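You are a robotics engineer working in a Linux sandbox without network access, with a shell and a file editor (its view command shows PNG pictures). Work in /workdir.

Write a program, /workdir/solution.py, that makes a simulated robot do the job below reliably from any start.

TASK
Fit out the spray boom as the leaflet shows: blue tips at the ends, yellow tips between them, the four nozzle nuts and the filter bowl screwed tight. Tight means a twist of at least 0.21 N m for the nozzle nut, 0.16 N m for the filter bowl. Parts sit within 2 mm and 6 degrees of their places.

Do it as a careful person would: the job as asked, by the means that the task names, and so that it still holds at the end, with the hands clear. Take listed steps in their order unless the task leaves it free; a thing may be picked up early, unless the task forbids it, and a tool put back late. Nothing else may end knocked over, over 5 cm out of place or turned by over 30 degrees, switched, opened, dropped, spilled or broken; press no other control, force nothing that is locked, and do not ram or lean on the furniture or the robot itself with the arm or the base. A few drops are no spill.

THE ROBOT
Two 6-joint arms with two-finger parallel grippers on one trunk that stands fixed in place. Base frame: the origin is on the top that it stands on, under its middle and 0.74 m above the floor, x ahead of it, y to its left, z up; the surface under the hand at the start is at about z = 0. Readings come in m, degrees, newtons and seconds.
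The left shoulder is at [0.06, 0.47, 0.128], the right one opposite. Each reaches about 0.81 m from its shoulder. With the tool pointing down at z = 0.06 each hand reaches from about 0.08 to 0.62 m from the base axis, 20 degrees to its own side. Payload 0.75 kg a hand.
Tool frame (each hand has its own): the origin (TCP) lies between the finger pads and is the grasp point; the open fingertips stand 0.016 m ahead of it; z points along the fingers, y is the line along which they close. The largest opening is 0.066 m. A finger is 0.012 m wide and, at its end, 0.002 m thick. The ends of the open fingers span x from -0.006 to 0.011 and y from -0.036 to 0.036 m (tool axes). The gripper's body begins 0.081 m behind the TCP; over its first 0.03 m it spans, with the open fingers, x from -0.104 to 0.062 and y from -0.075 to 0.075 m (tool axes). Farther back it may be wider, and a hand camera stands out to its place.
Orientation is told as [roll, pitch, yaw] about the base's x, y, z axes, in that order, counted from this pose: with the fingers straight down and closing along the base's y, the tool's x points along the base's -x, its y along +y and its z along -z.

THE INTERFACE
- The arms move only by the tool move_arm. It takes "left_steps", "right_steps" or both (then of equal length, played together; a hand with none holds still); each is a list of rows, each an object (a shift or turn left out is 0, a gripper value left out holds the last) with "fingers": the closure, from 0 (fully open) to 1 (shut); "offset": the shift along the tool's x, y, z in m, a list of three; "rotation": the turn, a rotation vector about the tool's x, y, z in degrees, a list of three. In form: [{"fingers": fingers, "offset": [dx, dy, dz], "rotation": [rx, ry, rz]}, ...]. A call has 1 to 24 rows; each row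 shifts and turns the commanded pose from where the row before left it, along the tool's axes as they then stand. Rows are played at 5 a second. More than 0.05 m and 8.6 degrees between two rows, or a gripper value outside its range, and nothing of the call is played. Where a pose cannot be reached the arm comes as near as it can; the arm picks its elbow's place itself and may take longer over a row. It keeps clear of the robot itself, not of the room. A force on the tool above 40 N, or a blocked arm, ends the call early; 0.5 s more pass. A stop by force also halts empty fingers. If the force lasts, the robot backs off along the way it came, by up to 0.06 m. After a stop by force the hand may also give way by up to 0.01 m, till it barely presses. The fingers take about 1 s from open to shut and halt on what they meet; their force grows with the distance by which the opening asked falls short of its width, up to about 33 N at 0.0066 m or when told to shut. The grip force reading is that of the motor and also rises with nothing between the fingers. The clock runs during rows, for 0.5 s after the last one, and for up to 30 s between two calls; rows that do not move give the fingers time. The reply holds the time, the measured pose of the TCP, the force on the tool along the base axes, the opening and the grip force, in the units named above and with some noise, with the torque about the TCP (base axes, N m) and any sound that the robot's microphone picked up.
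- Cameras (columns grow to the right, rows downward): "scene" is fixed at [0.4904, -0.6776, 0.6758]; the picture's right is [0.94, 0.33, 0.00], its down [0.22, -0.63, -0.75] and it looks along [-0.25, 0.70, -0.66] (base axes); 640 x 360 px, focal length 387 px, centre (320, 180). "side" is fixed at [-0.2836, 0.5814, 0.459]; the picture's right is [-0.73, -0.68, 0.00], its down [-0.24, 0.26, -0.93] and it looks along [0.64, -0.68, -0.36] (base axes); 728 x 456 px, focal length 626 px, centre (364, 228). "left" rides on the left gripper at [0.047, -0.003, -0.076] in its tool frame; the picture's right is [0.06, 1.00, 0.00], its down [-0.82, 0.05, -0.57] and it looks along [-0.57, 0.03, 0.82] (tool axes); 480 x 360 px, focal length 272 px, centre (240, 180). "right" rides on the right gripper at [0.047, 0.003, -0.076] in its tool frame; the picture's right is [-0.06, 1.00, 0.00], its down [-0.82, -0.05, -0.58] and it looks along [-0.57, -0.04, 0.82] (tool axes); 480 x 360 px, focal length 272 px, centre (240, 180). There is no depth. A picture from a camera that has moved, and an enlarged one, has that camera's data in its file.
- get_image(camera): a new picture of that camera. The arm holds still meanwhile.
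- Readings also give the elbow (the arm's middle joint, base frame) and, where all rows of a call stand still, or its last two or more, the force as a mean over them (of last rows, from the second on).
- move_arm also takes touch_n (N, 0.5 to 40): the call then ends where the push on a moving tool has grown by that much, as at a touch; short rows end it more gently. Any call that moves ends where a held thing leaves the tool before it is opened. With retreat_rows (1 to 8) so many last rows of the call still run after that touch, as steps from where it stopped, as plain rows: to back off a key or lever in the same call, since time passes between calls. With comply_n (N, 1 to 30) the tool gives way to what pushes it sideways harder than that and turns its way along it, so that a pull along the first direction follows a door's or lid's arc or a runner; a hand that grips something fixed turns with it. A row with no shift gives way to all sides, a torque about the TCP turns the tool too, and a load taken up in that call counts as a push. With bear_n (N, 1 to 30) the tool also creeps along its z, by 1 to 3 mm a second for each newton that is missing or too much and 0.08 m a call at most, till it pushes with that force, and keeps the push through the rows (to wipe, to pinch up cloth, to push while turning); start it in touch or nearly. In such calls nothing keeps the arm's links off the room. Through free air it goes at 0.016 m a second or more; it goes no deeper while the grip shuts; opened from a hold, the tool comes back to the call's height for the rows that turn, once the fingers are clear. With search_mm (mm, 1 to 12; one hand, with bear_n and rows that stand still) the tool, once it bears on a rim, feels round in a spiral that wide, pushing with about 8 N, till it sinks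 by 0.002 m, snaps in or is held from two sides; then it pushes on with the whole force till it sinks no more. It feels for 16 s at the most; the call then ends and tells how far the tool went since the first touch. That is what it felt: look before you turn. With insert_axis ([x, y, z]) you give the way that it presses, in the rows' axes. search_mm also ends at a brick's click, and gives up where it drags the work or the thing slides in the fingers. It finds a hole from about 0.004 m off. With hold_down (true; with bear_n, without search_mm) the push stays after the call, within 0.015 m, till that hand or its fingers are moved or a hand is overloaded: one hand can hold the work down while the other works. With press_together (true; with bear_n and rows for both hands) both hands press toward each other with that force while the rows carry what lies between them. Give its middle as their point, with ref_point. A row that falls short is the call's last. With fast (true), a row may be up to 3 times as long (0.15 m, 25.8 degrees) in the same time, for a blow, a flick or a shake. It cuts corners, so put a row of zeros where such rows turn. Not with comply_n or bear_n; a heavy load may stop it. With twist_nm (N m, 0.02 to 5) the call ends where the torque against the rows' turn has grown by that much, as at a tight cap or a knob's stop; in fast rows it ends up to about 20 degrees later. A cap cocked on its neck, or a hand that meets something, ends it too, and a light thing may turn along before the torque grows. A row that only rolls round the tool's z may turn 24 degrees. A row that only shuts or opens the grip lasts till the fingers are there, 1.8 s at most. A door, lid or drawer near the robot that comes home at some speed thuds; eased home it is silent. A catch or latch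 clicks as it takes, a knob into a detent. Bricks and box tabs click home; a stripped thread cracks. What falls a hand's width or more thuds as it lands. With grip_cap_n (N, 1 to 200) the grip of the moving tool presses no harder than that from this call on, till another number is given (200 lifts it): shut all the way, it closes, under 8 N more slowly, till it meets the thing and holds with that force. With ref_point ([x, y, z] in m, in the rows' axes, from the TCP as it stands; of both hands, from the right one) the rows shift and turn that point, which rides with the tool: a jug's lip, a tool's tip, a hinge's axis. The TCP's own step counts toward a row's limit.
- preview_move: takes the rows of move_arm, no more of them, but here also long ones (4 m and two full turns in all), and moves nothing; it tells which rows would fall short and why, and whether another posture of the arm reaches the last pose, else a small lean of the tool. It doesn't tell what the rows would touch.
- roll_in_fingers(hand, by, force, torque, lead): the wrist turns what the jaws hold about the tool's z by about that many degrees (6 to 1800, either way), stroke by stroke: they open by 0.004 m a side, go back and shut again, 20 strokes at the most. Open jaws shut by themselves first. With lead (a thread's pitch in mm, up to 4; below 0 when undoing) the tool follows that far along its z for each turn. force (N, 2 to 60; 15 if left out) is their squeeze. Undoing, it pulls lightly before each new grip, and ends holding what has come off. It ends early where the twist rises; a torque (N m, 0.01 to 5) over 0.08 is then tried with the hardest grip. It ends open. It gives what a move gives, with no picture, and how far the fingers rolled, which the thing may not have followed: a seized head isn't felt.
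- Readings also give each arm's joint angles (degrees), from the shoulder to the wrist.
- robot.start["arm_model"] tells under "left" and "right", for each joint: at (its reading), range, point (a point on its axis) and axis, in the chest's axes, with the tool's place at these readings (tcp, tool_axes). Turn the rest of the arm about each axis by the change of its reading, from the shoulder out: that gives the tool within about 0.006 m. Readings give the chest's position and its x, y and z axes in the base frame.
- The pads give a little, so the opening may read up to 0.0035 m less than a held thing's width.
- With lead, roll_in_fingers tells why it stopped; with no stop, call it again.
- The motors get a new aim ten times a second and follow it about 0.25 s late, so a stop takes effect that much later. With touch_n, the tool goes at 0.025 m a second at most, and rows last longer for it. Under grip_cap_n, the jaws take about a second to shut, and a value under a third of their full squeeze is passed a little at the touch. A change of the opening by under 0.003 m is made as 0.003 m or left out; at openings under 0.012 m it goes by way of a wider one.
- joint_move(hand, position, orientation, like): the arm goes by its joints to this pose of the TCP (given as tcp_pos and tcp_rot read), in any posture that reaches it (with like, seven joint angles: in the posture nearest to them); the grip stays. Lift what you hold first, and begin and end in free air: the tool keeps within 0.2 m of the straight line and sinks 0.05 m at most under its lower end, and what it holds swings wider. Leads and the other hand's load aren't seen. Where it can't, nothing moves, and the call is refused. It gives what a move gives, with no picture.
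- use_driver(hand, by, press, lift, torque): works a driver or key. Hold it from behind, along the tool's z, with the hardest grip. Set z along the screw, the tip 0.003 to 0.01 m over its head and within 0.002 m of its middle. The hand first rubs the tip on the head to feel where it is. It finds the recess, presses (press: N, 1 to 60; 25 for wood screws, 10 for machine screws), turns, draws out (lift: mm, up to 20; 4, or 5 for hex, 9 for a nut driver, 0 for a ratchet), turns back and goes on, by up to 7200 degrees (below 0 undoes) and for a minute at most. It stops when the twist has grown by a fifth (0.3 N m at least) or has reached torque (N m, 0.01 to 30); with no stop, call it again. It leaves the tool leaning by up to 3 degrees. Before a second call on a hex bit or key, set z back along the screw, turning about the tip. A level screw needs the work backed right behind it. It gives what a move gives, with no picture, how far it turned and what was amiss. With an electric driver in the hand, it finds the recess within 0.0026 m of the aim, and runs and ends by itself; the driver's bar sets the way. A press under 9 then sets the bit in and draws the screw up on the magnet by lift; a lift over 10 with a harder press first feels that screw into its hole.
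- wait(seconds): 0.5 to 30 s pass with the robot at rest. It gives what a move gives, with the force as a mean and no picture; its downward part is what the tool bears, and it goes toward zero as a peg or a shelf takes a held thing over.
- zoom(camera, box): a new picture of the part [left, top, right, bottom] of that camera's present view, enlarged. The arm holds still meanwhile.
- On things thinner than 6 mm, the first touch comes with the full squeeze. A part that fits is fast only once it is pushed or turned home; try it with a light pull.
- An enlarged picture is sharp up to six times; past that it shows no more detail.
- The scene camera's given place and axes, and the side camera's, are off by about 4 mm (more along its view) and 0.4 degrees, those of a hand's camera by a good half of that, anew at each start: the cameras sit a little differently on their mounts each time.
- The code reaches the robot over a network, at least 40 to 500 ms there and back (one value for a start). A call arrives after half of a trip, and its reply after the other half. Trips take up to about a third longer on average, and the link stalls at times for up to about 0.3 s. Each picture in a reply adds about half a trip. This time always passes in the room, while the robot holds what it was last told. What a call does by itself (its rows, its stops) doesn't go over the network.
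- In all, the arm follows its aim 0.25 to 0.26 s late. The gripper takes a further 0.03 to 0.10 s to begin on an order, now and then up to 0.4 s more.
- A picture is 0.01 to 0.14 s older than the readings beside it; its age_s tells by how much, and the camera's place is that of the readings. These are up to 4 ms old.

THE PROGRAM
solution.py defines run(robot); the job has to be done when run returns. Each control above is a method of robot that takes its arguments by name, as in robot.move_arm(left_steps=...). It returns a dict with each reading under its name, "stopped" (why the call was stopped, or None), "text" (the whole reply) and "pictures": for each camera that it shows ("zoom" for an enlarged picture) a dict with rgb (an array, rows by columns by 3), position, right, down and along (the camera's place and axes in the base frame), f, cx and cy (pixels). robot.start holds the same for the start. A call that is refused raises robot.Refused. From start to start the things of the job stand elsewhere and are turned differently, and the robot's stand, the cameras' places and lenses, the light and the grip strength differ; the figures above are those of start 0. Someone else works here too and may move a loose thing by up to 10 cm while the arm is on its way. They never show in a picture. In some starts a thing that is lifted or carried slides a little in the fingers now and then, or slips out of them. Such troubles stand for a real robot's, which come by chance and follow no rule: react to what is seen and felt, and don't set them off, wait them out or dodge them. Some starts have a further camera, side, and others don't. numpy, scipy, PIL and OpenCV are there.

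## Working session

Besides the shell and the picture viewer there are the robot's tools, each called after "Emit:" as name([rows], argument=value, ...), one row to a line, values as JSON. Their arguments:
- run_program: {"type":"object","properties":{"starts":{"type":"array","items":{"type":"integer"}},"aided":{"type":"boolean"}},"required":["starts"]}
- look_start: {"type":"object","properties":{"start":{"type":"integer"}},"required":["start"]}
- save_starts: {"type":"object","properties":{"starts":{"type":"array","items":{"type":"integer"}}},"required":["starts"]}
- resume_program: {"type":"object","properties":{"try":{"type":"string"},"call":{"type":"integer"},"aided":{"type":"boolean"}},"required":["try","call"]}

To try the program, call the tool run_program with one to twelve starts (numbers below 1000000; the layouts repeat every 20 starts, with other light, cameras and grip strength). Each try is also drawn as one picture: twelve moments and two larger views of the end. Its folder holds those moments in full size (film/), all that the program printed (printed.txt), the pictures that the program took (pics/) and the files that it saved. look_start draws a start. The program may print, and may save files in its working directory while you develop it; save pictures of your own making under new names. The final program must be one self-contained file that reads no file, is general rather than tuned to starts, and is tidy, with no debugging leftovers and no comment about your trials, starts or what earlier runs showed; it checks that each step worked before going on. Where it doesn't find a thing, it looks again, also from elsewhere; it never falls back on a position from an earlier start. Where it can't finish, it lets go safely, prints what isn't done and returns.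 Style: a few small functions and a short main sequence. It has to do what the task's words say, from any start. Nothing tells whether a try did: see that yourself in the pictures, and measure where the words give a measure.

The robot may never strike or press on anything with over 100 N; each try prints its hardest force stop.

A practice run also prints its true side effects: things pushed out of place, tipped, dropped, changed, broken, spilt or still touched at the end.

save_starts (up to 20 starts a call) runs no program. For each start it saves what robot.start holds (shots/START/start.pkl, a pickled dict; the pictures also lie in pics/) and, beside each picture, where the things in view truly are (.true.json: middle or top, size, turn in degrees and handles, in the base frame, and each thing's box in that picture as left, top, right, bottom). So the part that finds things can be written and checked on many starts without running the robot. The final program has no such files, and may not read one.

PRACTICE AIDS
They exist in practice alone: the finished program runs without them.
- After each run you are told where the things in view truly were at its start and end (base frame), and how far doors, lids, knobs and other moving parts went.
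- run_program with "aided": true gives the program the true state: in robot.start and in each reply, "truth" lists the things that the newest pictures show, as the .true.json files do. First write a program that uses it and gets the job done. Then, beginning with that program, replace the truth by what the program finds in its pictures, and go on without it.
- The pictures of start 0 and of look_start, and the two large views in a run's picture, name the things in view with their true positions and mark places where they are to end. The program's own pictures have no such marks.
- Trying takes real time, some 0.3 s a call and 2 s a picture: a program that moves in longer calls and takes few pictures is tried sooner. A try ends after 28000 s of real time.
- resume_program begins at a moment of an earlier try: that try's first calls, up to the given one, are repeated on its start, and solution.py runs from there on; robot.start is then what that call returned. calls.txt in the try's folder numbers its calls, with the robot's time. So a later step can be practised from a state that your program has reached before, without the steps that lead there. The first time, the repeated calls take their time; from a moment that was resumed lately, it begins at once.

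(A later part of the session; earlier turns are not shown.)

Emit:
run_program(starts=[200,207,214], aided=true)

```text
start 200: the program ran to its end; ended at 1873 s after 1219 calls; force stops 0; side effects: none; picture: runs/028_start200/film.png
truly, at the start (base frame, m): tip strainer middle [0.521, 0.175, 0.015], turned 32.0 degrees; blue spray tip middle [0.323, -0.364, 0.016], turned -79.0 degrees; tip strainer middle [0.351, 0.1, 0.015], turned -24.0 degrees; yellow spray tip middle [0.304, -0.27, 0.016], turned -78.0 degrees; tip strainer middle [0.437, 0.041, 0.015], turned 9.0 degrees; yellow spray tip middle [0.357, -0.308, 0.016], turned -76.0 degrees; tip strainer middle [0.381, 0.142, 0.015], turned 130.0 degrees; blue spray tip middle [0.347, -0.261, 0.016], turned -81.0 degrees; line filter middle [0.31, -0.039, 0.021], turned -129.0 degrees; nozzle nut middle [0.303, 0.307, 0.01], turned -105.0 degrees; nozzle nut middle [0.449, 0.163, 0.01], turned -73.0 degrees; nozzle nut middle [0.396, 0.094, 0.01], turned -81.0 degrees; nozzle nut middle [0.394, 0.034, 0.01], turned -85.0 degrees; filter bowl middle [0.413, -0.074, 0.018], turned 156.0 degrees; spray boom middle [0.22, -0.05, 0.039], turned -90.0 degrees; leaflet middle [0.575, -0.111, 0.133], turned -86.0 degrees
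truly, at the end (base frame, m): tip strainer middle [0.205, -0.11, 0.058], turned 2.0 degrees; blue spray tip middle [0.323, -0.364, 0.016], turned -79.0 degrees; tip strainer middle [0.205, -0.23, 0.058], turned -24.0 degrees; yellow spray tip middle [0.304, -0.27, 0.016], turned -78.0 degrees; tip strainer middle [0.205, 0.009, 0.058], turned 24.0 degrees; yellow spray tip middle [0.357, -0.308, 0.016], turned -76.0 degrees; tip strainer middle [0.205, 0.129, 0.058], turned 145.0 degrees; blue spray tip middle [0.347, -0.261, 0.016], turned -81.0 degrees; line filter middle [0.31, -0.039, 0.021], turned -129.0 degrees; nozzle nut middle [0.303, 0.307, 0.01], turned -105.0 degrees; nozzle nut middle [0.449, 0.163, 0.01], turned -73.0 degrees; nozzle nut middle [0.396, 0.094, 0.01], turned -81.0 degrees; nozzle nut middle [0.394, 0.034, 0.01], turned -85.0 degrees; filter bowl middle [0.413, -0.074, 0.018], turned 156.0 degrees; spray boom middle [0.22, -0.05, 0.039], turned -90.0 degrees; red spray tip middle [0.314, -0.317, 0.016], turned -78.0 degrees
Fitting the strainer at -180 mm: the boom is not where it was
Fitted the strainer at -180 mm along the boom.
Fitted the strainer at 180 mm along the boom.
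Fitted the strainer at -60 mm along the boom.
Fitting the strainer at 60 mm: the boom is not where it was
Fitting the strainer at 60 mm: the strainer does not go into its place
Fitting the strainer at 60 mm: the boom is not where it was
Fitting the strainer at 60 mm: the strainer does not go home
Fitting the strainer at 60 mm: the strainer does not go home
Fitting the strainer at 60 mm: the strainer does not go home
Stopped: the strainer at 60 mm could not be fitted. Not done: [('strainer', 60), ('blue tip', -180), ('blue tip', 180), ('yellow tip', -60), ('yellow tip', 60), ('nut', -180), ('nut', 180), ('nut', -60), ('nut', 60), ('filter', 0), ('bowl', 0)]

start 207: the program ran to its end; ended at 3504 s after 2753 calls; force stops 1, the hardest at 41 N; side effects: none; picture: runs/028_start207/film.png
truly, at the start (base frame, m): tip strainer middle [0.32, -0.128, 0.015], turned -46.0 degrees; blue spray tip middle [0.318, -0.367, 0.016], turned -79.0 degrees; tip strainer middle [0.287, -0.176, 0.015], turned 55.0 degrees; yellow spray tip middle [0.299, -0.273, 0.016], turned -79.0 degrees; tip strainer middle [0.148, 0.203, 0.015], turned -116.0 degrees; yellow spray tip middle [0.352, -0.312, 0.016], turned -77.0 degrees; tip strainer middle [0.307, 0.257, 0.015], turned 50.0 degrees; blue spray tip middle [0.342, -0.265, 0.016], turned -81.0 degrees; line filter middle [0.234, -0.062, 0.021], turned -111.0 degrees; nozzle nut middle [0.44, 0.13, 0.01], turned 53.0 degrees; nozzle nut middle [0.335, 0.143, 0.01], turned -166.0 degrees; nozzle nut middle [0.349, 0.088, 0.01], turned -75.0 degrees; nozzle nut middle [0.32, -0.021, 0.01], turned -107.0 degrees; filter bowl middle [0.264, -0.118, 0.025], turned -59.0 degrees; strainer board middle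 [0.26, 0.09, 0.007], turned -90.0 degrees; leaflet middle [0.514, -0.222, 0.133], turned -88.0 degrees
truly, at the end (base frame, m): tip strainer middle [0.155, -0.279, 0.058], turned -48.0 degrees; blue spray tip middle [0.155, -0.279, 0.078], turned -110.0 degrees; tip strainer middle [0.155, -0.159, 0.058], turned 102.0 degrees; yellow spray tip middle [0.087, -0.119, 0.008], turned 175.0 degrees; tip strainer middle [0.155, -0.039, 0.058], turned -113.0 degrees; yellow spray tip middle [0.087, -0.07, 0.008], turned 85.0 degrees; tip strainer middle [0.155, 0.081, 0.058], turned 52.0 degrees; blue spray tip middle [0.155, 0.08, 0.078], turned -71.0 degrees; line filter middle [0.155, -0.099, 0.065], turned -111.0 degrees; nozzle nut middle [0.155, -0.04, 0.066], turned -136.0 degrees; nozzle nut middle [0.155, -0.16, 0.066], turned -28.0 degrees; nozzle nut middle [0.155, 0.08, 0.069], turned -114.0 degrees; nozzle nut middle [0.155, -0.28, 0.069], turned -89.0 degrees; filter bowl middle [0.264, -0.118, 0.025], turned -59.0 degrees; spray boom middle [0.17, -0.1, 0.039], turned -90.0 degrees; screw tin middle [0.463, 0.414, 0.032], turned -87.0 degrees
Fitting the strainer at -180 mm: the boom is not where it was
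Fitting the strainer at -180 mm: the boom is not where it was
Fitting the strainer at -180 mm: the strainer is not on its place
Fitted the strainer at -180 mm along the boom.
Fitted the strainer at 180 mm along the boom.
Fitted the strainer at -60 mm along the boom.
Fitting the strainer at 60 mm: the boom is not where it was
Fitting the strainer at 60 mm: the boom is not where it was
Fitting the strainer at 60 mm: the boom is not where it was
Fitting the strainer at 60 mm: the boom is not where it was
Fitted the strainer at 60 mm along the boom.
Fitted the blue tip at -180 mm along the boom.
Fitted the blue tip at 180 mm along the boom.
Fitted the yellow tip at -60 mm along the boom.
Fitted the yellow tip at 60 mm along the boom.
Fitted the nut at -180 mm along the boom.
Fitted the nut at 180 mm along the boom.
Fitted the nut at -60 mm along the boom.
Fitted the nut at 60 mm along the boom.
Fitting the filter at 0 mm: the right arm was stopped: stopped in row 1 (right hand): the force on the tool passed its limit at 41 N (the readings are from after the stop); the commanded pose is now the measured one
Fitting the filter at 0 mm: the filter does not go home
Fitting the filter at 0 mm: the filter does not go home
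Fitting the filter at 0 mm: the filter does not go home
Fitting the filter at 0 mm: the filter does not go home
Fitting the filter at 0 mm: the filter does not go home
Stopped: the filter at 0 mm could not be fitted. Not done: [('filter', 0), ('bowl', 0)]

start 214: the program ran to its end; ended at 2762 s after 2190 calls; force stops 0; side effects: none; picture: runs/028_start214/film.png
truly, at the start (base frame, m): tip strainer middle [0.232, 0.131, 0.015], turned -142.0 degrees; blue spray tip middle [0.256, -0.198, 0.016], turned -90.0 degrees; tip strainer middle [0.282, 0.35, 0.015], turned 133.0 degrees; yellow spray tip middle [0.255, -0.102, 0.016], turned -89.0 degrees; tip strainer middle [0.322, 0.253, 0.015], turned 23.0 degrees; yellow spray tip middle [0.299, -0.15, 0.016], turned -88.0 degrees; tip strainer middle [0.329, 0.293, 0.015], turned -105.0 degrees; blue spray tip middle [0.299, -0.102, 0.016], turned -92.0 degrees; line filter middle [0.212, -0.023, 0.021], turned -84.0 degrees; nozzle nut middle [0.335, 0.435, 0.01], turned 175.0 degrees; nozzle nut middle [0.274, 0.272, 0.01], turned -97.0 degrees; nozzle nut middle [0.29, 0.206, 0.01], turned -179.0 degrees; nozzle nut middle [0.299, 0.12, 0.01], turned -110.0 degrees; filter bowl middle [0.288, 0.054, 0.018], turned 35.0 degrees; strainer board middle [0.21, 0.24, 0.007], turned -90.0 degrees; red spray tip middle [0.3, -0.198, 0.016], turned -90.0 degrees
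truly, at the end (base frame, m): tip strainer middle [0.105, 0.23, 0.058], turned -142.0 degrees; blue spray tip middle [0.105, -0.129, 0.078], turned -91.0 degrees; tip strainer middle [0.105, -0.129, 0.058], turned 131.0 degrees; yellow spray tip middle [0.104, 0.11, 0.078], turned -80.0 degrees; tip strainer middle [0.105, -0.01, 0.058], turned -24.0 degrees; yellow spray tip middle [0.105, -0.01, 0.078], turned -12.0 degrees; tip strainer middle [0.105, 0.11, 0.058], turned -136.0 degrees; blue spray tip middle [0.105, 0.231, 0.078], turned -175.0 degrees; line filter middle [0.105, 0.05, 0.065], turned -83.0 degrees; nozzle nut middle [0.105, 0.11, 0.069], turned -57.0 degrees; nozzle nut middle [0.105, -0.13, 0.069], turned -106.0 degrees; nozzle nut middle [0.105, 0.23, 0.069], turned 153.0 degrees; nozzle nut middle [0.105, -0.01, 0.069], turned 5.0 degrees; filter bowl middle [0.105, 0.05, 0.065], turned -72.0 degrees; screw tin middle [0.413, 0.564, 0.032], turned -87.0 degrees; strainer board middle [0.21, 0.24, 0.007], turned -90.0 degrees
Fitted the strainer at -180 mm along the boom.
Fitted the strainer at 180 mm along the boom.
Fitted the strainer at -60 mm along the boom.
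Fitting the strainer at 60 mm: the strainer does not go into its place
Fitting the strainer at 60 mm: the strainer does not go into its place
Fitting the strainer at 60 mm: the strainer does not go into its place
Fitted the strainer at 60 mm along the boom.
Fitted the blue tip at -180 mm along the boom.
Fitted the blue tip at 180 mm along the boom.
Fitted the yellow tip at -60 mm along the boom.
Fitted the yellow tip at 60 mm along the boom.
Fitted the nut at -180 mm along the boom.
Fitted the nut at 180 mm along the boom.
Fitted the nut at -60 mm along the boom.
Fitted the nut at 60 mm along the boom.
Fitted the filter at 0 mm along the boom.
Fitted the bowl at 0 mm along the boom.
```

```bash
cd /workdir && cut -c1-230 runs/028_start200/log.txt | head -130
```

```text
[19] boom [210.2 -59.9   0. ] [0.  0.  0.2] [(array([-0.3,  0.3, -0.6,  0.4,  1.6,  1.1]), array([ 0.1, -2.4,  2.5]), array([ 2.2, -0.7, -1.1])), (array([ 0.3,  0.2, -0.3, -1.8,  0.6,  3.3]), array([-3.3,  2.5,  0.9]), array([-0.9
[42] survey 16 blue tip 321,-378 0.87; blue tip 344,-274 0.86; blue tip 451,394 0.44; filter 317,-44 0.77; nut 305,305 0.94; nut 402,26 0.92; nut 457,162 0.92; nut 403,91 0.89; red tip 319,-339 0.88; red tip 365,-369 0.86; straine
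[42] ===== strainer -180 clock 99.9
[42]  plan strainer left 2.3 [360.9  97.6  26.2] tilt 0 merit 0.91 0/0/0 put [275.  -0.   0.] 0/0/0
[45]  plan strainer left 2.1 [352.6  94.7  28.3] tilt 0 merit 0.90 0/0/0 put [275.  -0.   0.] 0/0/0
[49]    fit pick [-3.4 -1.3  0.2] [0. 0. 0.] 0.86 124 d0 [349.2  93.3   2.5] truth [351. 100.] foot 0 tilt 0
[51]    fit pick [-1.1 -0.4  0.2] [0. 0. 0.] 0.84 127 d1 [348.1  92.9   2.6] truth [351. 100.] foot 0 tilt 0
[56]    sink 46.0->38.9 (to 38.6) off [ 0.4 -0.6] F 3.6->4.6 lim 6 bend 1.0 steps 4 -0/-0/-0
[60]    hold [-0.2  0.2 35.5] axis [ 2.3 -0.3] refit [-0.4 -0.1  0.4] [ 2.3 -0.3] 0.33/43 0.84/108 w16.6 d2 est [347.4  93.2  32. ] 2.1 truth [350. 100.] foot 29 tilt 1
[71]    sink 11.6->2.0 (to -12.0) off [ 0.5 -0. ] F 1.9->12.1 lim 5 bend 4.4 steps 7 0/3/-1
[74]  plan strainer right 0.2 [275.  -0.  26.] tilt 0 merit 0.00 0/0/0
[80]  plan strainer right 0.0 [284.7  -1.4  26.4] tilt 0 merit 0.91 0/0/0
[84]    fit pick [-3.   3.   0.8] [0. 0. 0.] 0.88 129 d3 [281.7   1.6   1.1] truth [279.   7.] foot 0 tilt 0
[86]    fit pick [-0.7  1.1  0.2] [0. 0. 0.] 0.85 131 d4 [281.1   2.7   1.3] truth [279.   7.] foot 0 tilt 0
[92]    sink 46.8->37.8 (to 37.3) off [-0.1  0.4] F 3.3->4.4 lim 6 bend 1.0 steps 5 -0/0/-0
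[96]    hold [-0.6 -0.6 35.4] axis [1.2 1.2] refit [-0.1 -0.2  0.3] [1.3 1.3] 0.37/49 0.92/119 w16.8 d5 est [281.7   3.4  32. ] 1.6 truth [279.   8.] foot 31 tilt 1
[100]    fit localise [-2.6  4.   0.2] [-1.   1.1 -1.7] 0.52 87 d6
[105]    sink 84.5->77.0 (to 77.0) off [-0.2 -0.3] F 5.3->3.1 lim 6 bend -0.9 steps 4 0/1/1
[107]    hold [-0.6 -0.6 35.4] axis [1.2 1.2] refit [ 1.3  0.2 -0.7] [-2.1 -0.3] 0.74/86 0.73/87 w16.6 d7 est [ 210.8 -239.8   76.9] 0.3 truth [ 206. -231.] foot 76 tilt 3
[107]    fit localise [-0.4  1.1  1.1] [-0.4  0.1 -0.1] 0.63 124 d8 d9
[116]    sink 75.8->65.6 (to 58.0) off [-0.6  0.1] F 3.1->16.6 lim 8 bend 3.6 steps 9 0/1/2
[119]    fit localise [ 1.2  0.3 -0.5] [-0.3  0.8  0.2] 0.23 49 d10
[119] >>> Fitting the strainer at -180 mm: the boom is not where it was
[129]    sink 13.2->4.7 (to -10.7) off [0.1 1.1] F 4.4->11.3 lim 5 bend 3.4 steps 6 0/1/1
[160] survey 14 blue tip 357,-273 0.86; blue tip 341,-368 0.83; filter 329,-40 0.73; nut 312,311 0.93; nut 399,92 0.93; nut 407,30 0.93; nut 453,163 0.92; red tip 325,-330 0.86; strainer 383,140 0.92; strainer 441,38 0.91; straine
[161]    go missed [ 210.7 -239.9  160. ] 0/0/0 [4.2 6.9 4.4] [-0.4  0.3 -0.6]
[164]    fit localise [0.  0.5 2.7] [-0.6 -0.   0.4] 0.52 76 d11 d12
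[164]   height strainer [-0.5  0.2 44.9] 0.36 d13 truth [273.  12.] foot 0 tilt 0
[164]  plan strainer right 0.1 [275.7   6.9  25.9] tilt 0 merit 0.91 0/0/0
[167]  plan strainer right 0.0 [287.4   5.   26. ] tilt 0 merit 0.91 0/0/0
[171]    fit pick [-4.5 -0.6  1.9] [0. 0. 0.] 0.84 123 d14 [282.9   4.4   2. ] truth [273.  12.] foot 0 tilt 0
[173]    fit pick [-1.1 -0.   0.3] [0. 0. 0.] 0.86 133 d15 [281.8   4.3   2.3] truth [273.  12.] foot 0 tilt 0
[180]    sink 49.4->38.2 (to 38.3) off [-0.5 -0.3] F 5.2->5.6 lim 6 bend 0.7 steps 6 0/-0/0
[184]    hold [-0.8  1.2 31.8] axis [ 2.5 -2.7] refit [-0.2  0.  -0.9] [ 2.7 -2.5] 0.37/49 0.91/116 w16.6 d16 est [282.7   5.3  32.6] 3.4 truth [273.  12.] foot 29 tilt 3
[188]    fit localise [ 1.8  0.2 -2. ] [-0.2  0.5  1.1] 0.68 86 d17
[194]    sink 84.1->76.4 (to 77.0) off [-0.2 -0.3] F 5.4->4.3 lim 6 bend 0.1 steps 5 0/3/-3
[196]    hold [-0.8  1.2 31.8] axis [ 2.5 -2.7] refit [ 1.2  0.  -0.1] [-2.7 -0.2] 0.66/77 0.74/88 w16.6 d18 est [ 210.8 -240.1   75.9] 0.2 truth [ 207. -230.] foot 75 tilt 3
[196]    fit localise [-1.5  0.   1. ] [ 0.1 -0.1  0.2] 0.80 148 d19 d20
[203]    sink 74.8->65.4 (to 58.0) off [-0.2  0.7] F 4.3->11.8 lim 8 bend 1.4 steps 7 -0/3/-3
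[206]    fit localise [ 1.   0.6 -0.7] [-0.4 -0.2  0.3] 0.72 102 d21
[211]    sink 82.4->76.1 (to 77.0) off [0.  0.6] F 5.2->5.1 lim 6 bend -0.1 steps 4 -0/3/-3
[213]    hold [ 0.4  1.3 31.7] axis [-0.1 -3.1] refit [ 1.2  0.1 -0.1] [-2.7 -0.3] 0.65/76 0.76/91 w16.6 d22 est [ 209.9 -238.8   76. ] 2.7 truth [ 207. -229.] foot 75 tilt 3
[213]    fit localise [-0.4 -0.1 -0.1] [ 0.2  0.3 -0.1] 0.78 140 d23 d24
[222]    sink 76.1->66.4 (to 58.0) off [-0.1 -0.1] F 5.1->20.0 lim 8 bend 4.0 steps 9 0/2/-3
[225]    fit localise [-0.1 -0.1 -0.9] [ 0.3 -0.5 -0. ] 0.74 103 d25
[230]    sink 82.9->76.0 (to 77.0) off [-0.5  0.9] F 5.2->4.7 lim 6 bend -0.6 steps 4 -0/-0/-3
[232]    hold [ 0.4  1.3 31.7] axis [-0.1 -3.1] refit [-0.1  0.  -0.5] [ 0.9 -0.2] 0.64/75 0.68/80 w16.6 d26 est [ 210.1 -238.7   75.6] 0.1 truth [ 206. -229.] foot 75 tilt 0
[232]    fit localise [-1.   0.5  0.9] [-0.1 -0.1  0.1] 0.83 151 d27 d28
[240]    sink 74.6->66.3 (to 58.0) off [-1.1  0.2] F 4.7->18.4 lim 8 bend 3.5 steps 8 -0/-0/-3
[243]    fit localise [0.6 1.3 2.7] [-0.9  0.1 -0.7] 0.50 67 d29
[247]    sink 81.8->77.1 (to 77.0) off [-0.4  0.3] F 6.0->5.8 lim 6 bend 0.1 steps 3 0/-0/-3
[249]    hold [ 0.4  1.3 31.7] axis [-0.1 -3.1] refit [ 0.1 -0.1 -0.1] [-0.2  0.2] 0.71/85 0.72/87 w16.6 d30 est [ 210.7 -239.8   77.1] 0.1 truth [ 206. -228.] foot 79 tilt 1
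[249]    fit localise [-0.3 -0.2  1.6] [-0.2  0.2 -0. ] 0.44 84 d31 d32
[262]    sink 75.5->58.1 (to 58.0) off [-0.1 -0.9] F 5.8->10.9 lim 8 bend 3.1 steps 13 0/-0/-3
[267]    fit localise [-0.5  1.  -2.5] [-0.5 -1.   0.3] 0.73 120 d33 d34
[267]   height strainer [ 1.3 -0.8 60. ] 0.99 d35 truth [ 206. -230.] foot 62 tilt 2
[291]    sink 95.1->70.9 (to 70.0) off [-0.3  0.1] F 5.9->34.6 lim 28 bend 11.5 steps 22 0/-0/-1
[297]    fit localise [-1.2 -0.6  0.8] [ 0.3 -0.4 -0.2] 0.78 115 d36 d37
[297]   height strainer [ 1.8 -0.2 40.8] 0.99 d38 truth [ 205. -230.] foot 43 tilt 1
[297] >>> Fitted the strainer at -180 mm along the boom.
[297] ===== strainer 180 clock 496.1
[297]  plan strainer left 0.2 [382.5 139.7  26.7] tilt 0 merit 0.92 0/0/0
[301]  plan strainer left 0.0 [383.3 137.7  27.5] tilt 0 merit 0.85 -15/0/0
[305]    fit pick [-3.8 -1.4  1. ] [0. 0. 0.] 0.86 126 d39 [379.5 136.4   2.4] truth [381. 142.] foot 0 tilt 0
[307]    fit pick [-0.8 -0.5  0.2] [0. 0. 0.] 0.84 128 d40 [378.7 135.9   2.7] truth [381. 142.] foot 0 tilt 0
[313]    sink 47.3->36.8 (to 38.7) off [ 0.2 -0.1] F 5.4->4.5 lim 6 bend -0.5 steps 5 -15/0/-0
[316]    hold [-0.1  0.1 34.5] axis [ 1.9 -0.3] refit [-0.4 -0.1  0.9] [1.9 0. ] 0.31/41 0.92/119 w17.4 d41 est [377.5 137.1  30.4] 1.4 truth [380. 143.] foot 28 tilt 1
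[320]    fit localise [-7.7  1.5  3.3] [ 0.5 -1.4 -0.2] 0.73 135 d42
[329]    sink 84.7->76.9 (to 77.0) off [-0.7  1.5] F -0.2->2.7 lim 6 bend 8.3 steps 8 0/2/-0
[331]    hold [-0.1  0.1 34.5] axis [ 1.9 -0.3] refit [ 1.   0.1 -0.6] [-1.1 -0.1] 0.76/91 0.77/93 w17.4 d43 est [208.6 121.6  77. ] 0.1 truth [204. 131.] foot 78 tilt 1
[331]    fit localise [-0.6 -0.2  0.6] [-0.1  0.2  0.2] 0.83 162 d44 d45
[343]    sink 76.4->60.1 (to 58.0) off [ 0.6 -0.3] F 2.7->17.7 lim 8 bend 15.9 steps 12 0/2/-0
[348]    fit localise [-1.3 -1.2  0.4] [ 0.4 -0.9  0.1] 0.81 141 d46 d47
[348]   height strainer [ 1.5  0.2 60.8] 0.84 d48 truth [205. 129.] foot 61 tilt 1
[374]    sink 97.8->70.8 (to 70.0) off [-0.5 -1. ] F 4.4->35.8 lim 28 bend 21.1 steps 24 -0/0/-0
[380]    fit localise [-0.5 -0.6  0.3] [ 0.2 -0.1  0.1] 0.79 134 d49 d50
[380]   height strainer [ 1.5  0.  42.6] 0.88 d51 truth [205. 129.] foot 43 tilt 0
[380] >>> Fitted the strainer at 180 mm along the boom.
[380] ===== strainer -60 clock 601.9
[380]  plan strainer left 2.6 [529.2 171.7  28.3] tilt 0 merit 0.83 30/0/0 put [275.  -0.   0.] 0/0/0
[384]  plan strainer left 2.4 [529.4 175.7  24.7] tilt 0 merit 0.91 30/0/0 put [275.  -0.   0.] 0/0/0
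[388]    fit pick [ 0.2  1.1 -3.5] [0. 0. 0.] 0.98 140 d52 [529.6 176.8  -4.9] truth [521. 175.] foot 0 tilt 0
[390]    fit pick [-0.6  0.3  0. ] [0. 0. 0.] 0.93 141 d53 [528.9 177.1  -4.8] truth [521. 175.] foot 0 tilt 0
[393]    sink 39.0->30.4 (to 31.2) off [-1.8  1.4] F 4.2->-0.8 lim 6 bend -4.6 steps 2 30/0/1
[396]    hold [ 0.4 -0.9 34.8] axis [1.2 2. ] refit [ 0.1  0.4 -0.2] [1.2 1.7] 0.40/53 0.89/118 w17.8 d54 est [529.3 175.1  24.6] 2.0 truth [521. 173.] foot 28 tilt 1
[411]    sink 10.8->-4.7 (to -12.0) off [-0.5 -0.7] F 3.4->11.1 lim 5 bend 6.5 steps 11 -0/1/2
[414]  plan strainer right 0.2 [275.  -0.  26.] tilt 0 merit 0.00 0/0/0
[421]  plan strainer right 0.0 [284.4  -3.5  26.3] tilt 0 merit 0.88 0/0/0
[425]    fit pick [-1.9 -2.   2. ] [0. 0. 0.] 0.86 126 d55 [282.5  -5.5   2.3] truth [267.   5.] foot 0 tilt 0
[427]    fit pick [-0.5 -0.4  0.2] [0. 0. 0.] 0.86 134 d56 [282.   -5.9   2.5] truth [267.   5.] foot 0 tilt 0
[434]    sink 51.2->38.6 (to 38.5) off [ 0.2 -0.3] F 5.2->5.5 lim 6 bend -0.5 steps 6 -0/0/0
[437]    hold [ 0.1  0.7 34.1] axis [ 1.  -1.8] refit [ 0.1 -0.2 -0.4] [ 0.6 -1.8] 0.46/61 0.90/119 w17.6 d57 est [282.2  -5.2  33.2] 2.0 truth [267.   5.] foot 31 tilt 1
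[441]    fit localise [ 3.3 -0.7  0.7] [ 0.8 -0.2 -0.3] 0.34 131 d58
[450]    sink 85.1->76.6 (to 77.0) off [-0. -1.] F -0.6->3.0 lim 6 bend 7.5 steps 8 0/1/-2
[452]    hold [ 0.1  0.7 34.1] axis [ 1.  -1.8] refit [ 1.2 -0.1 -0.6] [-1.9  0.2] 0.72/87 0.70/86 w17.6 d59 est [ 210.3 -120.8   76.2] 0.1 truth [ 202. -110.] foot 77 tilt 1
[452]    fit localise [ 1.2 -0.8 -0.6] [0.2 0.2 0.6] 0.39 183 d60 d61
[463]    sink 76.8->60.6 (to 58.0) off [ 0.8 -0.2] F 3.0->12.9 lim 8 bend 13.3 steps 11 -1/1/-2
[468]    fit localise [ 1.9 -0.7 -0.8] [0.6 0.  0.8] 0.66 305 d62 d63
[468]   height strainer [-0.4  0.7 60.9] 0.98 d64 truth [ 205. -110.] foot 61 tilt 1
[494]    sink 97.3->73.0 (to 70.0) off [-0.5 -1.6] F 1.0->28.3 lim 28 bend 23.6 steps 24 -0/0/-0
[500]    fit localise [ 0.  -0.3 -0.2] [0.1 0.1 0. ] 0.59 267 d65 d66
[500]   height strainer [-0.3  0.6 43.9] 0.97 d67 truth [ 205. -110.] foot 43 tilt 1
[500] >>> Fitted the strainer at -60 mm along the boom.
[500] ===== strainer 60 clock 771.8
[500]  plan strainer left 2.9 [456.3  37.3  27.8] tilt 0 merit 0.84 -15/-10/0 put [100. 200.   0.] 0/-10/0
[506]  plan strainer left 2.6 [445.1  37.9  24.2] tilt 0 merit 0.87 0/-10/0 put [100. 200.   0.] 0/-10/0
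[510]    fit pick [ 0.5  1.6 -3.3] [0. 0. 0.] 0.88 129 d68 [445.6  39.5  -5.1] truth [437.  41.] foot 0 tilt 0
[512]    fit pick [-0.2  0.7  0. ] [0. 0. 0.] 0.83 130 d69 [445.4  40.2  -5. ] truth [437.  41.] foot 0 tilt 0
[519]    sink 41.4->29.2 (to 30.8) off [-0.6 -0.2] F 3.8->4.7 lim 6 bend -0.2 steps 6 -0/-10/-0
[522]    hold [ 2.4 -0.4 32.7] axis [-10.2   1. ] refit [-0.4 -0.1  0.8] [-0.5  1.1] 0.59/81 0.72/99 w17.0 d70 est [445.7  39.6  25.4] 1.0 truth [437.  40.] foot 31 tilt 1
[537]    sink 12.1->-1.5 (to -12.0) off [0.4 0.2] F 5.7->14.3 lim 5 bend 1.5 steps 11 0/-11/1
[540]  plan strainer left 0.0 [100. 200.  26.] tilt 0 merit 0.00 0/0/0
[544]  plan strainer left 0.0 [102.  197.4  26.5] tilt 0 merit 0.91 0/0/0
[548]    fit pick [ 0.1  2.2 -0.3] [0. 0. 0.] 0.95 137 d71 [102.1 199.6   0.2] truth [100. 212.] foot 0 tilt 0
[550]    fit pick [-0.3  0.4  0. ] [0. 0. 0.] 0.93 142 d72 [101.8 200.    0.2] truth [100. 212.] foot 0 tilt 0
[557]    sink 44.8->36.4 (to 36.2) off [-0.3  0.5] F 6.3->4.6 lim 6 bend 0.1 steps 6 0/-0/-0
[561]    hold [-1.5 -0.7 36.3] axis [-0.1  1.2] refit [-0.8  0.   1.1] [-0.   1.1] 0.67/88 0.83/110 w17.0 d73 est [101.5 199.3  32.3] 1.5 truth [ 99. 211.] foot 32 tilt 1
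[565]    fit localise [ 2.6  1.7 -5.1] [-0.9 -0.  -0.9] 0.71 318 d74
[571]    sink 83.3->76.8 (to 77.0) off [0.5 0.1] F 0.1->2.3 lim 6 bend 3.5 steps 5 0/-0/1
[573]    hold [-1.5 -0.7 36.3] axis [-0.1  1.2] refit [ 0.9 -0.1 -0.4] [-1.5  0.2] 0.68/82 0.68/84 w17.0 d75 est [210.2   0.1  76.9] 0.1 truth [205.  10.] foot 76 tilt 0
[573]    fit localise [-0.1  0.1  0. ] [-0.1 -0.1  0. ] 0.65 321 d76 d77
[587]    sink 76.9->64.2 (to 58.0) off [ 0.1 -0.8] F 2.3->10.7 lim 8 bend 18.8 steps 14 0/0/1
[590]    fit localise [ 0.2 -1.3  0.2] [ 0.  -0.3 -0. ] 0.15 61 d78
[590] >>> Fitting the strainer at 60 mm: the boom is not where it was
[601]    sink 12.6->3.6 (to -11.8) off [ 0.2 -0.8] F 6.3->13.0 lim 5 bend 0.8 steps 7 0/-0/1
[628] survey 13 blue tip 327,-377 0.89; blue tip 345,-271 0.88; bowl 413,-79 0.66 t92; filter 316,-48 0.72; nut 307,302 0.95; nut 455,157 0.92; nut 401,85 0.92; nut 401,23 0.88; red tip 318,-330 0.89; red tip 364,-365 0.87; strain
[634]    fit localise [ 0.3 -0.3 -0.3] [0.2 0.1 0.1] 0.61 280 d79 d80
[634]   height strainer [ 0.  -0.1 43.7] 0.26 d81 truth [ 205. -110.] foot 43 tilt 1
[634]  plan strainer left 3.2 [104.3 202.1  27. ] tilt 0 merit 0.92 -15/0/0
[637]  plan strainer left 3.1 [103.3 199.6  28.2] tilt 0 merit 0.89 -15/0/0
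```

```bash
cd /workdir; ls; wc -l src/*.py; cat src/h_skills.py src/z_main.py
```

```text
bias.pkl
build.py
cams0.pkl
dbg.py
dev.py
exp
f1.py
f2.py
f3.py
f4.py
f5.py
f6.py
f7.py
f8.py
fitdev.py
kin.py
lay.py
old
pics
plansim.py
rect.py
runs
shots
solution.py
sp.py
sq.py
src
start0
sv.py
t1.py
t2.py
t3.py
t4.py
t5.py
t6.py
t7.py
tile.py
v
   89 src/a_geometry.py
  132 src/b_shapes.py
  183 src/c_fit.py
  234 src/d_arm.py
  109 src/e_find.py
  108 src/f_plan.py
   79 src/g_bench.py
  211 src/h_skills.py
   57 src/z_main.py
 1202 total
# ---------------------------------------------------------------- taking parts and putting them down

def check_hold(arm, view, reach):
    """Fit the held part in the picture; a fit that is no clear gain leaves the hold as it was."""
    view = copy(view)
    view.camera, shape = arm.mount, SHAPES[arm.held.kind]
    spread = np.array([2 * MM, 1.5 * MM, 2.5 * MM, DEG, 4 * DEG, 0])
    old, new = (fit_shape([view], shape, arm.held.frame, share * spread, reach, PAD * UP) for share in (0, 1))
    best = new if new.count > 1.15 * old.count else old
    if best.score < 0.3 or arm.opening < 5 * MM:
        raise Trouble(f"the {arm.held.kind} is not in the fingers as it should be")
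    arm.held.frame = best.frame


def hide_load(arm, view):
    for piece in arm.load.shape:
        view.hide(piece.points)
    return view


def carrying(arm, frame, axes):
    """The tool's pose that brings the held part to the frame, turned as little as may be from these axes."""
    axes = swing(axes @ arm.held.frame[:3, 2], frame[:3, 2]) @ axes
    return pose(frame[:3, 3] - axes @ arm.held.frame[:3, 3], axes)


def pick(bench, arm, part, grip):
    """Close in on a part by sight, take it, and see how it sits in the fingers."""
    arm.travel(part.frame @ grip)
    arm.fingers(straddle(part.kind))
    clear = part.points[:, 2].max() - carry(part.frame @ grip, FINGERTIP)[:, 2].min()
    for lift, reach in ((0.032, 12 * MM), (0.012, 3 * MM)):
        arm.go(raised(part.frame @ grip, clear + lift), 0.015)
        spread = [0.01, 0.01, 0.005, 0, 0, 0.15 * (1 < part.tilt < 179)]
        fit = fit_shape([arm.look(part.points)], SHAPES[part.kind], part.frame, spread, reach, part.middle)
        if fit.score < 0.3:
            arm.rise()
            return False
        part.frame = fit.frame
    arm.go(raised(part.frame @ grip, 0.008), 0.008)
    arm.sink(np.zeros(3), (part.frame @ grip)[:3, 3], 6)
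    arm.unload()
    arm.fingers(0)
    arm.held, arm.origin = Part(part.kind, inv(arm.tool) @ part.frame), (part.frame, arm.tool)
    bench.loose.remove(part)
    arm.go(raised(arm.tool, 0.03), 0.008)
    check_hold(arm, arm.look(arm.load.points), 3 * MM)
    return True


def let_go(arm):
    arm.unload()
    arm.held = None
    arm.fingers(max(arm.opening, 0.012) + 0.014)


def set_down(bench, arm, frame, tool):
    """Put the held part on the table, feeling for it."""
    arm.travel(tool)
    arm.go(raised(carrying(arm, frame, tool[:3, :3]), 0.03), 0.015)
    arm.go(raised(carrying(arm, frame, tool[:3, :3]), 0.012), 0.008)
    arm.sink(arm.held.frame[:3, 3], raised(frame, -0.012)[:3, 3], 5, frame[2, 3] + 4 * MM)
    bench.loose.append(Part(arm.held.kind, frame))
    let_go(arm)
    arm.go(raised(arm.tool, 0.03), 0.008)


def is_free(bench, arm, frame):
    """Look whether the place for the held part is still bare."""
    arm.travel(down(*frame[:2, 3], CRUISE))
    view = hide_load(arm, arm.look())
    check_hold(arm, view, 4 * MM)
    return view.colour("mat")[view.cover(Part(arm.held.kind, frame).points) > 0].mean() > 0.7


def fetch(bench, kind, seat):
    """Get a part of this kind straight into a hand that reaches the seat, and return that arm."""
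    seen = []
    for _ in range(16):
        move = plan(bench, kind, seat)
        if move.part not in seen or move.arm is not arm:
            arm = move.arm
            bench.loose.remove(move.part)
            seen = bench.refresh(bench.look_from(arm, down(*move.part.middle[:2], CRUISE)))
        elif not pick(bench, arm, move.part, move.grip):
            seen = []
        elif move.put:
            set_down(bench, arm, *move.put)
        else:
            return arm
    raise Trouble(f"no {kind} could be taken")


# ---------------------------------------------------------------- fitting parts to the boom

STROKE = 150
PITCH = 2 * MM
FINGER_END = MM * np.array([3.75, 0, 16.3])


def localise(bench, arm, views, reach):
    """Correct the arm by where the pictures show the boom."""
    fit = fit_shape(views, bench.landmarks(), np.eye(4), [reach] * 3 + [3 * reach] * 3, reach, arm.tool[:3, 3])
    if fit.score < 0.3:
        raise Trouble("the boom is not where it was")
    arm.correct(inv(fit.frame) @ arm.tool, arm.angles)
    for view in views:
        view.camera = inv(fit.frame) @ view.camera


def round_seat(seat):
    return carry(seat, lathe((14, 40), (14, 75)))


def insert(bench, arm, seat):
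    """Steer the held part into its seat, and let go of it there."""
    kind, sizes = arm.held.kind, arm.held.sizes

    def at(height):
        return raised(seat, height * MM)

    arm.travel(carrying(arm, at(sizes.meets), POINTING_DOWN))
    for _ in range(4):
        arm.go(carrying(arm, at(sizes.meets + 28), POINTING_DOWN), 0.01)
        localise(bench, arm, [hide_load(arm, arm.look())], 7 * MM)
        arm.go(carrying(arm, at(sizes.meets + 16), POINTING_DOWN), 0.01)
        arm.sink(arm.held.frame[:3, 3], at(sizes.meets + 9)[:3, 3], 6)
        wide, near = arm.look(), arm.look(np.vstack([arm.load.points, round_seat(seat)]))
        check_hold(arm, near, 4 * MM)
        localise(bench, arm, [hide_load(arm, wide), hide_load(arm, near)], 2.5 * MM)
        if arm.load.tilt < 3:
            arm.sink(arm.held.frame[:3, 3], at(sizes.enters - 4)[:3, 3], sizes.push, sizes.guided * MM)
            if arm.load.frame[2, 3] < (sizes.enters + 2) * MM:
                return let_go(arm)
        arm.unload()
    raise Trouble(f"the {kind} does not go into its place")


def height_on_seat(bench, arm, kind, seat):
    """Look how high a part's foot is on its seat, in mm. None if no such part is there."""
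    sizes = KINDS[kind]
    tries = [Part(kind, raised(seat, height * MM)) for height in range(sizes.home, sizes.enters + 4, 3)]
    hover = down(*seat[:2, 3], tries[-1].points[:, 2].max() + 0.028)
    if norm(gap(arm.tool, hover)[:2]) > 0.01:
        arm.travel(hover)
    arm.go(hover, 0.01)
    views = [arm.look(), arm.look(np.vstack([tries[-1].points, round_seat(seat)]))]
    bare = [copy(view) for view in views]
    for view in bare:
        view.hidden = view.hidden | view.cover(np.vstack([tries[0].points, tries[-1].points]))
    localise(bench, arm, bare, 4 * MM)
    views[1].camera = bare[1].camera
    fit = max((fit_shape(views[1:], SHAPES[kind][not sizes.tight:], part.frame, [MM, MM, 3 * MM, 0, 0, 0], 2.5 * MM)
               for part in tries), key=lambda fit: fit.count)
    return fit.frame[2, 3] / MM if fit.score > 0.4 else None


def press_home(arm, part):
    """Press a part down with the fingertips."""
    top = carry(part.frame, [0, 0, 0])
    top[2] = part.points[:, 2].max()
    arm.fingers(part.sizes.press * MM)
    arm.go(down(*top + 0.008 * UP) @ pose(-FINGER_END), 0.008)
    arm.sink(FINGER_END, top + (part.sizes.home * MM - part.frame[2, 3] - 3 * MM) * UP, 28, top[2] + MM)
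    arm.unload()
    arm.go(raised(arm.tool, 0.015), 0.008)
    arm.fingers(straddle(part.kind))


def screw_tight(arm, part):
    """Turn a part down stroke by stroke till it takes the twist that it needs."""
    grip, opening = down(*part.middle + PAD * UP), (part.sizes.width + 12) * MM
    arm.fingers(opening)
    arm.go(raised(grip, 0.01), 0.008)
    arm.sink(np.zeros(3), grip[:3, 3], 6)
    arm.unload()
    twists, friction, turned = [0.06] * 8, 0.06, STROKE / 2
    for _ in range(13):
        arm.roll(-turned)
        arm.fingers(0)
        turned = 0
        while turned < STROKE:
            step = 3 if twists[-1] > friction + 0.11 else 12.5
            arm.roll(step, PITCH)
            turned += step
            twists.append(arm.twist)
            friction = np.median(twists)
            if max(np.mean(twists[-2:]) - 0.08, np.mean(twists[-8:]) - 0.02) - friction > part.sizes.tight:
                arm.fingers(opening)
                return arm.go(raised(arm.tool, 0.03), 0.008)
        arm.fingers(opening)
    raise Trouble(f"the {part.kind} does not get tight")


def secure(bench, arm, kind, seat):
    """Press or screw home the part that is on the seat, and see that it is home."""
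    sizes, screwed = KINDS[kind], False
    for _ in range(3):
        height = height_on_seat(bench, arm, kind, seat)
        if height is None:
            raise Trouble(f"the {kind} is not on its place")
        if height < sizes.home + 1.2 and screwed == bool(sizes.tight):
            return
        if sizes.tight:
            screw_tight(arm, Part(kind, raised(seat, height * MM)))
            screwed = True
        else:
            press_home(arm, Part(kind, raised(seat, height * MM)))
    raise Trouble(f"the {kind} does not go home")


# ---------------------------------------------------------------- the job

ENDS, INNER = (STEMS[0], STEMS[3]), STEMS[1:3]
STEPS = [(kind, y) for kind, places in (("strainer", ENDS + INNER), ("blue tip", ENDS), ("yellow tip", INNER),
                                        ("nut", ENDS + INNER), ("filter", [0]), ("bowl", [0])) for y in places]


def clear_hands(bench):
    """Put back what a hand still holds, let go of anything else, and rise."""
    for arm in bench.arms:
        for _ in range(2):
            try:
                if arm.held and arm.opening > 5 * MM:
                    arm.unload()
                    set_down(bench, arm, *arm.origin)
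                elif arm.shut:
                    let_go(arm)
                arm.rise()
                break
            except Trouble as trouble:
                print("While clearing the hands:", trouble)


def fit_part(bench, kind, y):
    """Fit one part, starting afresh from what can be seen whenever something goes wrong."""
    seat = bench.boom @ pose([0, y * MM, 0])
    nearest = min(bench.arms, key=lambda arm: norm(arm.chain.wrist(seat)))
    for attempt in range(6):
        try:
            arm = nearest
            if attempt:
                clear_hands(bench)
                bench.survey()
                bench.use(arm)
            if not attempt or height_on_seat(bench, arm, kind, seat) is None:
                arm = fetch(bench, kind, seat)
                insert(bench, arm, seat)
            secure(bench, arm, kind, seat)
            return bench.fitted.append(Part(kind, raised(seat, KINDS[kind].home * MM)))
        except Trouble as trouble:
            print(f"Fitting the {kind} at {y} mm: {trouble}")
    raise Trouble(f"the {kind} at {y} mm could not be fitted")


def run(robot):
    bench = Bench(robot)
    try:
        bench.find_boom()
        bench.survey()
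        for kind, y in STEPS:
            fit_part(bench, kind, y)
            print(f"Fitted the {kind} at {y} mm along the boom.")
        for arm in bench.arms:
            arm.park()
    except Trouble as trouble:
        clear_hands(bench)
        print(f"Stopped: {trouble}. Not done:", STEPS[len(bench.fitted):])
```

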